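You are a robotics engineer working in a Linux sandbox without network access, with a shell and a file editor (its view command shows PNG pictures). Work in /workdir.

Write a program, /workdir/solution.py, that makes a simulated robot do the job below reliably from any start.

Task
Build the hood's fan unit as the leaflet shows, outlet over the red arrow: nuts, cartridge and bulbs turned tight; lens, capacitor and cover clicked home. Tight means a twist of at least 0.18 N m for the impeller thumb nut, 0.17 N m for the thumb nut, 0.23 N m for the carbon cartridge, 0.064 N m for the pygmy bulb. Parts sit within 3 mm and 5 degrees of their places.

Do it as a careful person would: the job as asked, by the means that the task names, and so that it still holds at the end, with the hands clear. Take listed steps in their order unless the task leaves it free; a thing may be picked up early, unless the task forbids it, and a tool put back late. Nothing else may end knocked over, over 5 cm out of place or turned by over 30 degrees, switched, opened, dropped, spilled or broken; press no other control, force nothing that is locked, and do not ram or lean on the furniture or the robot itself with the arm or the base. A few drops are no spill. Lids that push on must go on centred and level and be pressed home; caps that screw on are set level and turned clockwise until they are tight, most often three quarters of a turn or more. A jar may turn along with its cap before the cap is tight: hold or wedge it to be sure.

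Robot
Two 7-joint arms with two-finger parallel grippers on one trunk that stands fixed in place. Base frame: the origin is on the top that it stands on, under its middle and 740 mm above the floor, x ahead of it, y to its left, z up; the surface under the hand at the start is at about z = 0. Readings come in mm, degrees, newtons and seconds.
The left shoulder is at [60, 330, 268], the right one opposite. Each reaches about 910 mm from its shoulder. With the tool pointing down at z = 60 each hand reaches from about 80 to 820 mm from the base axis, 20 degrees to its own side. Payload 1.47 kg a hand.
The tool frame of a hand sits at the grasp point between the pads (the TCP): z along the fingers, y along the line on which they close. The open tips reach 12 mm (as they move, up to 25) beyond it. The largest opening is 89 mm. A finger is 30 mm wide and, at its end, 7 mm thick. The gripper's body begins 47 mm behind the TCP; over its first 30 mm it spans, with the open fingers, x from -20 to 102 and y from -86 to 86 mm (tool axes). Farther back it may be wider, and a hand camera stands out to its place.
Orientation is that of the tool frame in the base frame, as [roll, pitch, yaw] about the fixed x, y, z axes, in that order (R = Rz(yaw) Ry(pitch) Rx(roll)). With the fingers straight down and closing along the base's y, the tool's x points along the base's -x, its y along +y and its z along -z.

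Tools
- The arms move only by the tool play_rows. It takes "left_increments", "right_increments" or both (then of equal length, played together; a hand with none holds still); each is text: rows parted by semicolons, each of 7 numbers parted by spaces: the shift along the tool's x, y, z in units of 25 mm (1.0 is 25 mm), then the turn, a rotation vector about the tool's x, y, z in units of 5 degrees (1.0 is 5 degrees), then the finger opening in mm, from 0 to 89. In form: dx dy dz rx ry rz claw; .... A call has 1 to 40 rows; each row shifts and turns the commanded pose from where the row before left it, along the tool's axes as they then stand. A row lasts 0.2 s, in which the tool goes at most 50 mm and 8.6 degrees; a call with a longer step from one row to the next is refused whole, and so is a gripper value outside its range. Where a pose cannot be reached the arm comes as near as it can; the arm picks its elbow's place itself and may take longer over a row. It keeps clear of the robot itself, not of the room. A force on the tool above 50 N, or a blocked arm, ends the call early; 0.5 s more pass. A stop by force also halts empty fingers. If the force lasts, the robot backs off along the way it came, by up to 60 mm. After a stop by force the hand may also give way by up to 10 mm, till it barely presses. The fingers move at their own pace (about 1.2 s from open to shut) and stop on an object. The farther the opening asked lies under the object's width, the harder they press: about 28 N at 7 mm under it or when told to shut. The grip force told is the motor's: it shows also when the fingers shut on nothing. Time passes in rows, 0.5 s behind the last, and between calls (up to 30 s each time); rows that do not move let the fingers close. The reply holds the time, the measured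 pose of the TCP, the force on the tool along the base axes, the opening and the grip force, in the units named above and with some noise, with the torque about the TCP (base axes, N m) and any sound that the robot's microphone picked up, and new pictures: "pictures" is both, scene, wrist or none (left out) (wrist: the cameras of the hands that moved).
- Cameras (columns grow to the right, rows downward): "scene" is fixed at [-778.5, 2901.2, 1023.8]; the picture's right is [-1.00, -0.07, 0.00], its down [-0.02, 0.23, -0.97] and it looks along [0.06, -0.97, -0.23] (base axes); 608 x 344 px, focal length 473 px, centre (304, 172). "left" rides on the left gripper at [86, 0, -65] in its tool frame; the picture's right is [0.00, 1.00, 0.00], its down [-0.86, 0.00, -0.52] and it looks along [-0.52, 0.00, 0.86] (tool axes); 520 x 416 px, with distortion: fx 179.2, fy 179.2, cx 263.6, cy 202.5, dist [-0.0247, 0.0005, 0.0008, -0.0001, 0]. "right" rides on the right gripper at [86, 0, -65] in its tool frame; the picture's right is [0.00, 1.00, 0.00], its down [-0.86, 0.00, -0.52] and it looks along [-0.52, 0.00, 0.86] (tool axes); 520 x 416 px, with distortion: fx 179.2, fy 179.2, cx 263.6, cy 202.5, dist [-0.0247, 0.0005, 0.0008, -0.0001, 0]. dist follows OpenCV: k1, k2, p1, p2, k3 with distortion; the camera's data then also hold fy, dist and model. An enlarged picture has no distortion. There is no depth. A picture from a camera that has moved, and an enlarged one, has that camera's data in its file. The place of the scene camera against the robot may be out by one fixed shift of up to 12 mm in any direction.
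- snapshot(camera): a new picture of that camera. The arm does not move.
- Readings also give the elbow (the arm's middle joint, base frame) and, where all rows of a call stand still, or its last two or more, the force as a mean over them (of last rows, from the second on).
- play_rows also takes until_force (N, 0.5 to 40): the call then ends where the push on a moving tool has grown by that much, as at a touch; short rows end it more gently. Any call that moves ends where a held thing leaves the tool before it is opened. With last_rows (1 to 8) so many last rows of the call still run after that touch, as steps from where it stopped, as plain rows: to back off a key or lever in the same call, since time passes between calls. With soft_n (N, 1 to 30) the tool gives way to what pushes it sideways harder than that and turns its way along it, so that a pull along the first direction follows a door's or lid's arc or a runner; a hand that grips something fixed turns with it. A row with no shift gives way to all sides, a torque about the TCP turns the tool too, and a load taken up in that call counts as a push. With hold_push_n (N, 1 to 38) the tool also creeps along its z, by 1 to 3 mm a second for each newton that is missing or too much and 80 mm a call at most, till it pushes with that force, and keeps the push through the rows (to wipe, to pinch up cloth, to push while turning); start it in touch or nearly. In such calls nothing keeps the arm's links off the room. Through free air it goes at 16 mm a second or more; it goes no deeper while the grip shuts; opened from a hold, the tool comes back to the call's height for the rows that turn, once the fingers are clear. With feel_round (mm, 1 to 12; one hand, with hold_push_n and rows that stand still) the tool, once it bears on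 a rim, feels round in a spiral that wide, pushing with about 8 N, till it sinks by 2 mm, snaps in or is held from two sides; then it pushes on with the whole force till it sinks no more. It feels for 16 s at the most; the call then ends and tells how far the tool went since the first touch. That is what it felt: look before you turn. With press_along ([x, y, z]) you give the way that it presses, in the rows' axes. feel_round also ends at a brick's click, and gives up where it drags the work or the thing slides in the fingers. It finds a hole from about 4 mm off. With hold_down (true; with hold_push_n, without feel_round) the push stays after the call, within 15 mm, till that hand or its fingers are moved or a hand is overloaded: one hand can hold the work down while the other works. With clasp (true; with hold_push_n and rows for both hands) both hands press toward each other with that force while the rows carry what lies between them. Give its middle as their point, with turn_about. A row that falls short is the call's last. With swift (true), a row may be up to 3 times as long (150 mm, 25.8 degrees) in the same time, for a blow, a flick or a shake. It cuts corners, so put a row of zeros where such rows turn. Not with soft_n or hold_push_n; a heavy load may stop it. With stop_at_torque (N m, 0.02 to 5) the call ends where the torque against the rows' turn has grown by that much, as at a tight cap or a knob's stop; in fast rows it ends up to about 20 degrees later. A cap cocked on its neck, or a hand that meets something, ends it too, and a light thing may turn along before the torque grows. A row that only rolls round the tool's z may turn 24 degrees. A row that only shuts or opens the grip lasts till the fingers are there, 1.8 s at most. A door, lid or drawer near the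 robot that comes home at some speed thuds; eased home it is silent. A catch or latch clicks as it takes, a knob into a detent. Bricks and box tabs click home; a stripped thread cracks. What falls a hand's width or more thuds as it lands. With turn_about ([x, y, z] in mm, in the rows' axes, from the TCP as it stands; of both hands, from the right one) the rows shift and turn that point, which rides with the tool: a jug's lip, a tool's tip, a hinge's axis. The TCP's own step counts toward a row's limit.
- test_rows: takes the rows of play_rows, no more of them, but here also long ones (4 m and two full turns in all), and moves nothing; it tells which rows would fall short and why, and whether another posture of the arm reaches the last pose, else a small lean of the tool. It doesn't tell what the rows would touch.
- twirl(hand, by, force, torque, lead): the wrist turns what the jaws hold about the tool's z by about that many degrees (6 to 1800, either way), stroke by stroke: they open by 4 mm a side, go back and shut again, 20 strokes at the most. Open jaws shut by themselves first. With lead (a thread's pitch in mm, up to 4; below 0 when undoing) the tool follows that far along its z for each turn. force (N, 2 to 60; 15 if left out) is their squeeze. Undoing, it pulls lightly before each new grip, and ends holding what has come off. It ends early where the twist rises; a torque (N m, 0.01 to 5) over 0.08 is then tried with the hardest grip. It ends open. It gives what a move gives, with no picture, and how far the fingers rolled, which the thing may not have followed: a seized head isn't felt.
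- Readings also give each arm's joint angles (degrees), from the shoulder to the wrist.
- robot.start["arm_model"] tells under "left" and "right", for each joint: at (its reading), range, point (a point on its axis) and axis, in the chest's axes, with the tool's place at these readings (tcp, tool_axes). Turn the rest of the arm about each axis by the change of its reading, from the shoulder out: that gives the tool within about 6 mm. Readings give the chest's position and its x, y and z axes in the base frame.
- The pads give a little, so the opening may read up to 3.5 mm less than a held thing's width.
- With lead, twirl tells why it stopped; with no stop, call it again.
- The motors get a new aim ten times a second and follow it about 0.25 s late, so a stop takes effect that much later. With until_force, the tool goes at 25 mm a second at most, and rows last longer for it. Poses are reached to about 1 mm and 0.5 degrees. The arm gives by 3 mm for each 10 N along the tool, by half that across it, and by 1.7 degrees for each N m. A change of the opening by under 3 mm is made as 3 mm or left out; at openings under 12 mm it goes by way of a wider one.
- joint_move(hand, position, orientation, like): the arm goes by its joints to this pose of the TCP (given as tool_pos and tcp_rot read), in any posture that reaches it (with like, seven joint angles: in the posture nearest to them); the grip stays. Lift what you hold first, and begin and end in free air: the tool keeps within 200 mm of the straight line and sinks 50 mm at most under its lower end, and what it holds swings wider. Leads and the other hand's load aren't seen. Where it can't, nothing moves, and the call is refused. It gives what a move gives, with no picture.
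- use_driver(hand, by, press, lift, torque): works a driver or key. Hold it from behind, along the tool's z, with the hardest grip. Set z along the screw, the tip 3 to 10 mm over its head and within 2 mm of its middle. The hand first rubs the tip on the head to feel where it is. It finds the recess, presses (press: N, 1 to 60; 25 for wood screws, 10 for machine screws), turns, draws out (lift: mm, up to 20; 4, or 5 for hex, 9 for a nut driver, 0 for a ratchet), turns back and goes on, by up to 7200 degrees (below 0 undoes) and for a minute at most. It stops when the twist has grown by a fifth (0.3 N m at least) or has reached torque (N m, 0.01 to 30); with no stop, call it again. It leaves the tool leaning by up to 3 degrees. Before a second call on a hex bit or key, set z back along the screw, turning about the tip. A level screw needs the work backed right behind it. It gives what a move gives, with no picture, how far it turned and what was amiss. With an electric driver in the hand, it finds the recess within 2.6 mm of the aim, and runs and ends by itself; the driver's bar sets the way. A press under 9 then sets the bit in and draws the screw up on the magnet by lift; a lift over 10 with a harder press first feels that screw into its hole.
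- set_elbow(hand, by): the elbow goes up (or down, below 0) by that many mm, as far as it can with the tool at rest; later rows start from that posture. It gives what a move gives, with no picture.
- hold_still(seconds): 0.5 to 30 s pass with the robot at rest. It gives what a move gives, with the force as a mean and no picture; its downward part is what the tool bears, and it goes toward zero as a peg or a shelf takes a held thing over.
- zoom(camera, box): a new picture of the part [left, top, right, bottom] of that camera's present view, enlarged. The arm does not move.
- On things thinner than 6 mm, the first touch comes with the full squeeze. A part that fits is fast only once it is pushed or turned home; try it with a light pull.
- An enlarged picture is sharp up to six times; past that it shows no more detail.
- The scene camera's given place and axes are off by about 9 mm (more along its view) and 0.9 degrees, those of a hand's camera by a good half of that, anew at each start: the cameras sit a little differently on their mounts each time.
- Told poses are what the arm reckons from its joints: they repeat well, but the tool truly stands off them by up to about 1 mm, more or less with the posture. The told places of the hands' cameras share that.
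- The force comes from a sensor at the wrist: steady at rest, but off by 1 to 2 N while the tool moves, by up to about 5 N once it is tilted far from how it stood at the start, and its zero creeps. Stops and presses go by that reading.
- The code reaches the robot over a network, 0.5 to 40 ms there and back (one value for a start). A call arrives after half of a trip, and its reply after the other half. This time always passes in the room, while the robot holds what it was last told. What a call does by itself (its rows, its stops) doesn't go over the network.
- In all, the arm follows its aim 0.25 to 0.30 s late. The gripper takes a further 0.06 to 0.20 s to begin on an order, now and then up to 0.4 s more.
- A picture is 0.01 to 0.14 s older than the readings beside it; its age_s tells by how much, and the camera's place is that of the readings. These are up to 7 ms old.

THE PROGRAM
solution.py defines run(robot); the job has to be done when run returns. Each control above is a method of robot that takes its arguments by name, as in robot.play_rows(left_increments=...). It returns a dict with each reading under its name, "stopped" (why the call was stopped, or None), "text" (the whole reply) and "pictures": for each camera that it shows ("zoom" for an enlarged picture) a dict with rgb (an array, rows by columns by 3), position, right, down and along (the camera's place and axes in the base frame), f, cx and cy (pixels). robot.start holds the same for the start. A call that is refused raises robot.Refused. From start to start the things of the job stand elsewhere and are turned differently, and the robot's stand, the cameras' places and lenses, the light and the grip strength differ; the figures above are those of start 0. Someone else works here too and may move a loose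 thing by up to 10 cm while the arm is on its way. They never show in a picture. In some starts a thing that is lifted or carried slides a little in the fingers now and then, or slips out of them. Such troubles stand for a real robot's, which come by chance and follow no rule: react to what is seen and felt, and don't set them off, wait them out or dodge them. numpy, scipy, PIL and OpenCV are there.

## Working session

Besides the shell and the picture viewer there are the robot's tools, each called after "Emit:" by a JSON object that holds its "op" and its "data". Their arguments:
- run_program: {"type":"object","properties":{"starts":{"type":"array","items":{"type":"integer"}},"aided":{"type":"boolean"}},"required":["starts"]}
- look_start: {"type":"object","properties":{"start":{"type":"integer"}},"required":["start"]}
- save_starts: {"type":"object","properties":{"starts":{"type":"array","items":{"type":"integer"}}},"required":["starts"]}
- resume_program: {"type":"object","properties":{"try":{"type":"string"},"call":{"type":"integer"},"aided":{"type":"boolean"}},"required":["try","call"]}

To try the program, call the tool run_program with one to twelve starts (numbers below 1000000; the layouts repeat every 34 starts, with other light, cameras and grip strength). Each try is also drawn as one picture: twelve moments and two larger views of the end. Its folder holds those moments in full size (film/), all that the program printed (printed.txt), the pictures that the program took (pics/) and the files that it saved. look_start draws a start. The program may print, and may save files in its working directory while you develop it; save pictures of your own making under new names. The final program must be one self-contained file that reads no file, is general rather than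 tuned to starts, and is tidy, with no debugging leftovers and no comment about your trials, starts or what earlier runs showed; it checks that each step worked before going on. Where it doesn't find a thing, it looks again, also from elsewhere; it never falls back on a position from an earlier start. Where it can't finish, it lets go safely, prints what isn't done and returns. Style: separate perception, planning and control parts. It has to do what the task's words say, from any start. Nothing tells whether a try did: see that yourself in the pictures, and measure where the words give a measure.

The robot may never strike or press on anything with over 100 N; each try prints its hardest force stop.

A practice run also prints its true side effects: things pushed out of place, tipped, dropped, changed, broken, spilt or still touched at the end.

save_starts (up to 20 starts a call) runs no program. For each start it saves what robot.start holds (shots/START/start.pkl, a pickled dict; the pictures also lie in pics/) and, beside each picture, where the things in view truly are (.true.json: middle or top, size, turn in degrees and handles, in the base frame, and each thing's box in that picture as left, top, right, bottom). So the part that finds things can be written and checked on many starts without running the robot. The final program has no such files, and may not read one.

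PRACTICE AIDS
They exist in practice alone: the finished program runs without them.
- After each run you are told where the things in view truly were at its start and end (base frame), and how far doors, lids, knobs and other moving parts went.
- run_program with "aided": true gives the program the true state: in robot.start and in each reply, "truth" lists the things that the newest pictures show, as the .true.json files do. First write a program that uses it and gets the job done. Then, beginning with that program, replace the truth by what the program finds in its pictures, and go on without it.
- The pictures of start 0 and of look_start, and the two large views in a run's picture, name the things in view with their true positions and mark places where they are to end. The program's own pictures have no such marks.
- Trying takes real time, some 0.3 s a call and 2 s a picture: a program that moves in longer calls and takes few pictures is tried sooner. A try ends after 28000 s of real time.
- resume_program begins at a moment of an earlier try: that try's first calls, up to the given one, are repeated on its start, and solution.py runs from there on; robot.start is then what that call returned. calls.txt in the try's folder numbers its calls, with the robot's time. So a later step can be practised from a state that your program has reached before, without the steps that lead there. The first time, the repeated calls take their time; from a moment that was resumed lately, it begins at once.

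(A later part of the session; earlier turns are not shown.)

View /workdir/v/a.png

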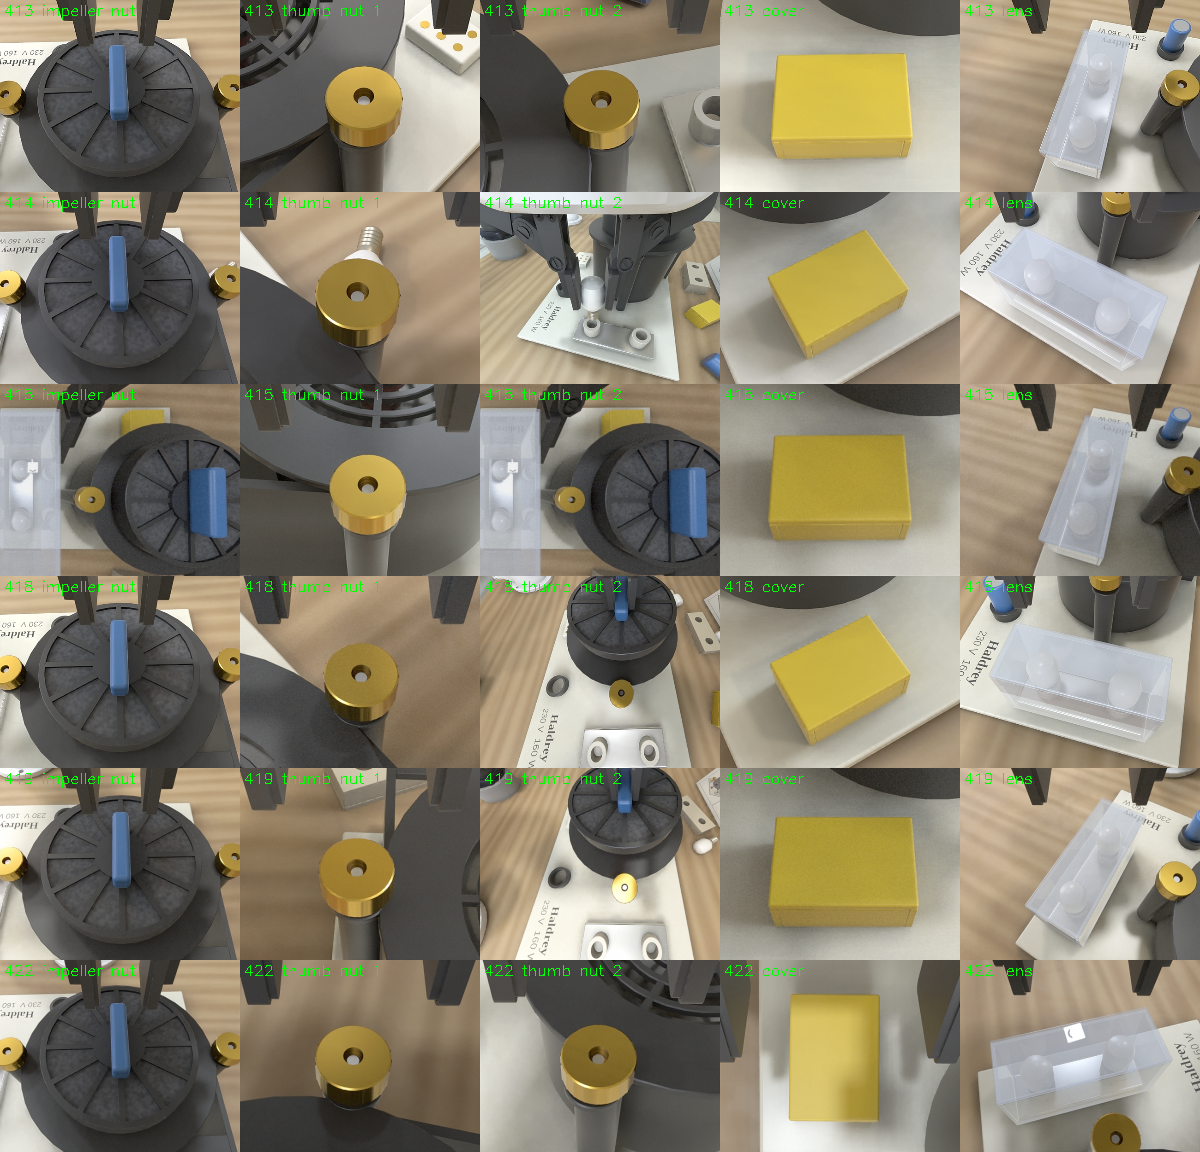

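```bash
cd /workdir && cmp solution.py dev/final_061.py && echo "identical to tested file" && python3 -c "import ast;t=ast.parse(open('solution.py').read());print('parses; run defined:',any(getattr(n,'name','')=='run' for n in t.body))" && wc -l solution.py && (grep -nE "\bopen\(|pickle|truth|np\.load|imread|imwrite|\.save\(" solution.py || echo "no file access or truth use")
```

```text
identical to tested file
parses; run defined: True
2594 solution.py
no file access or truth use
```

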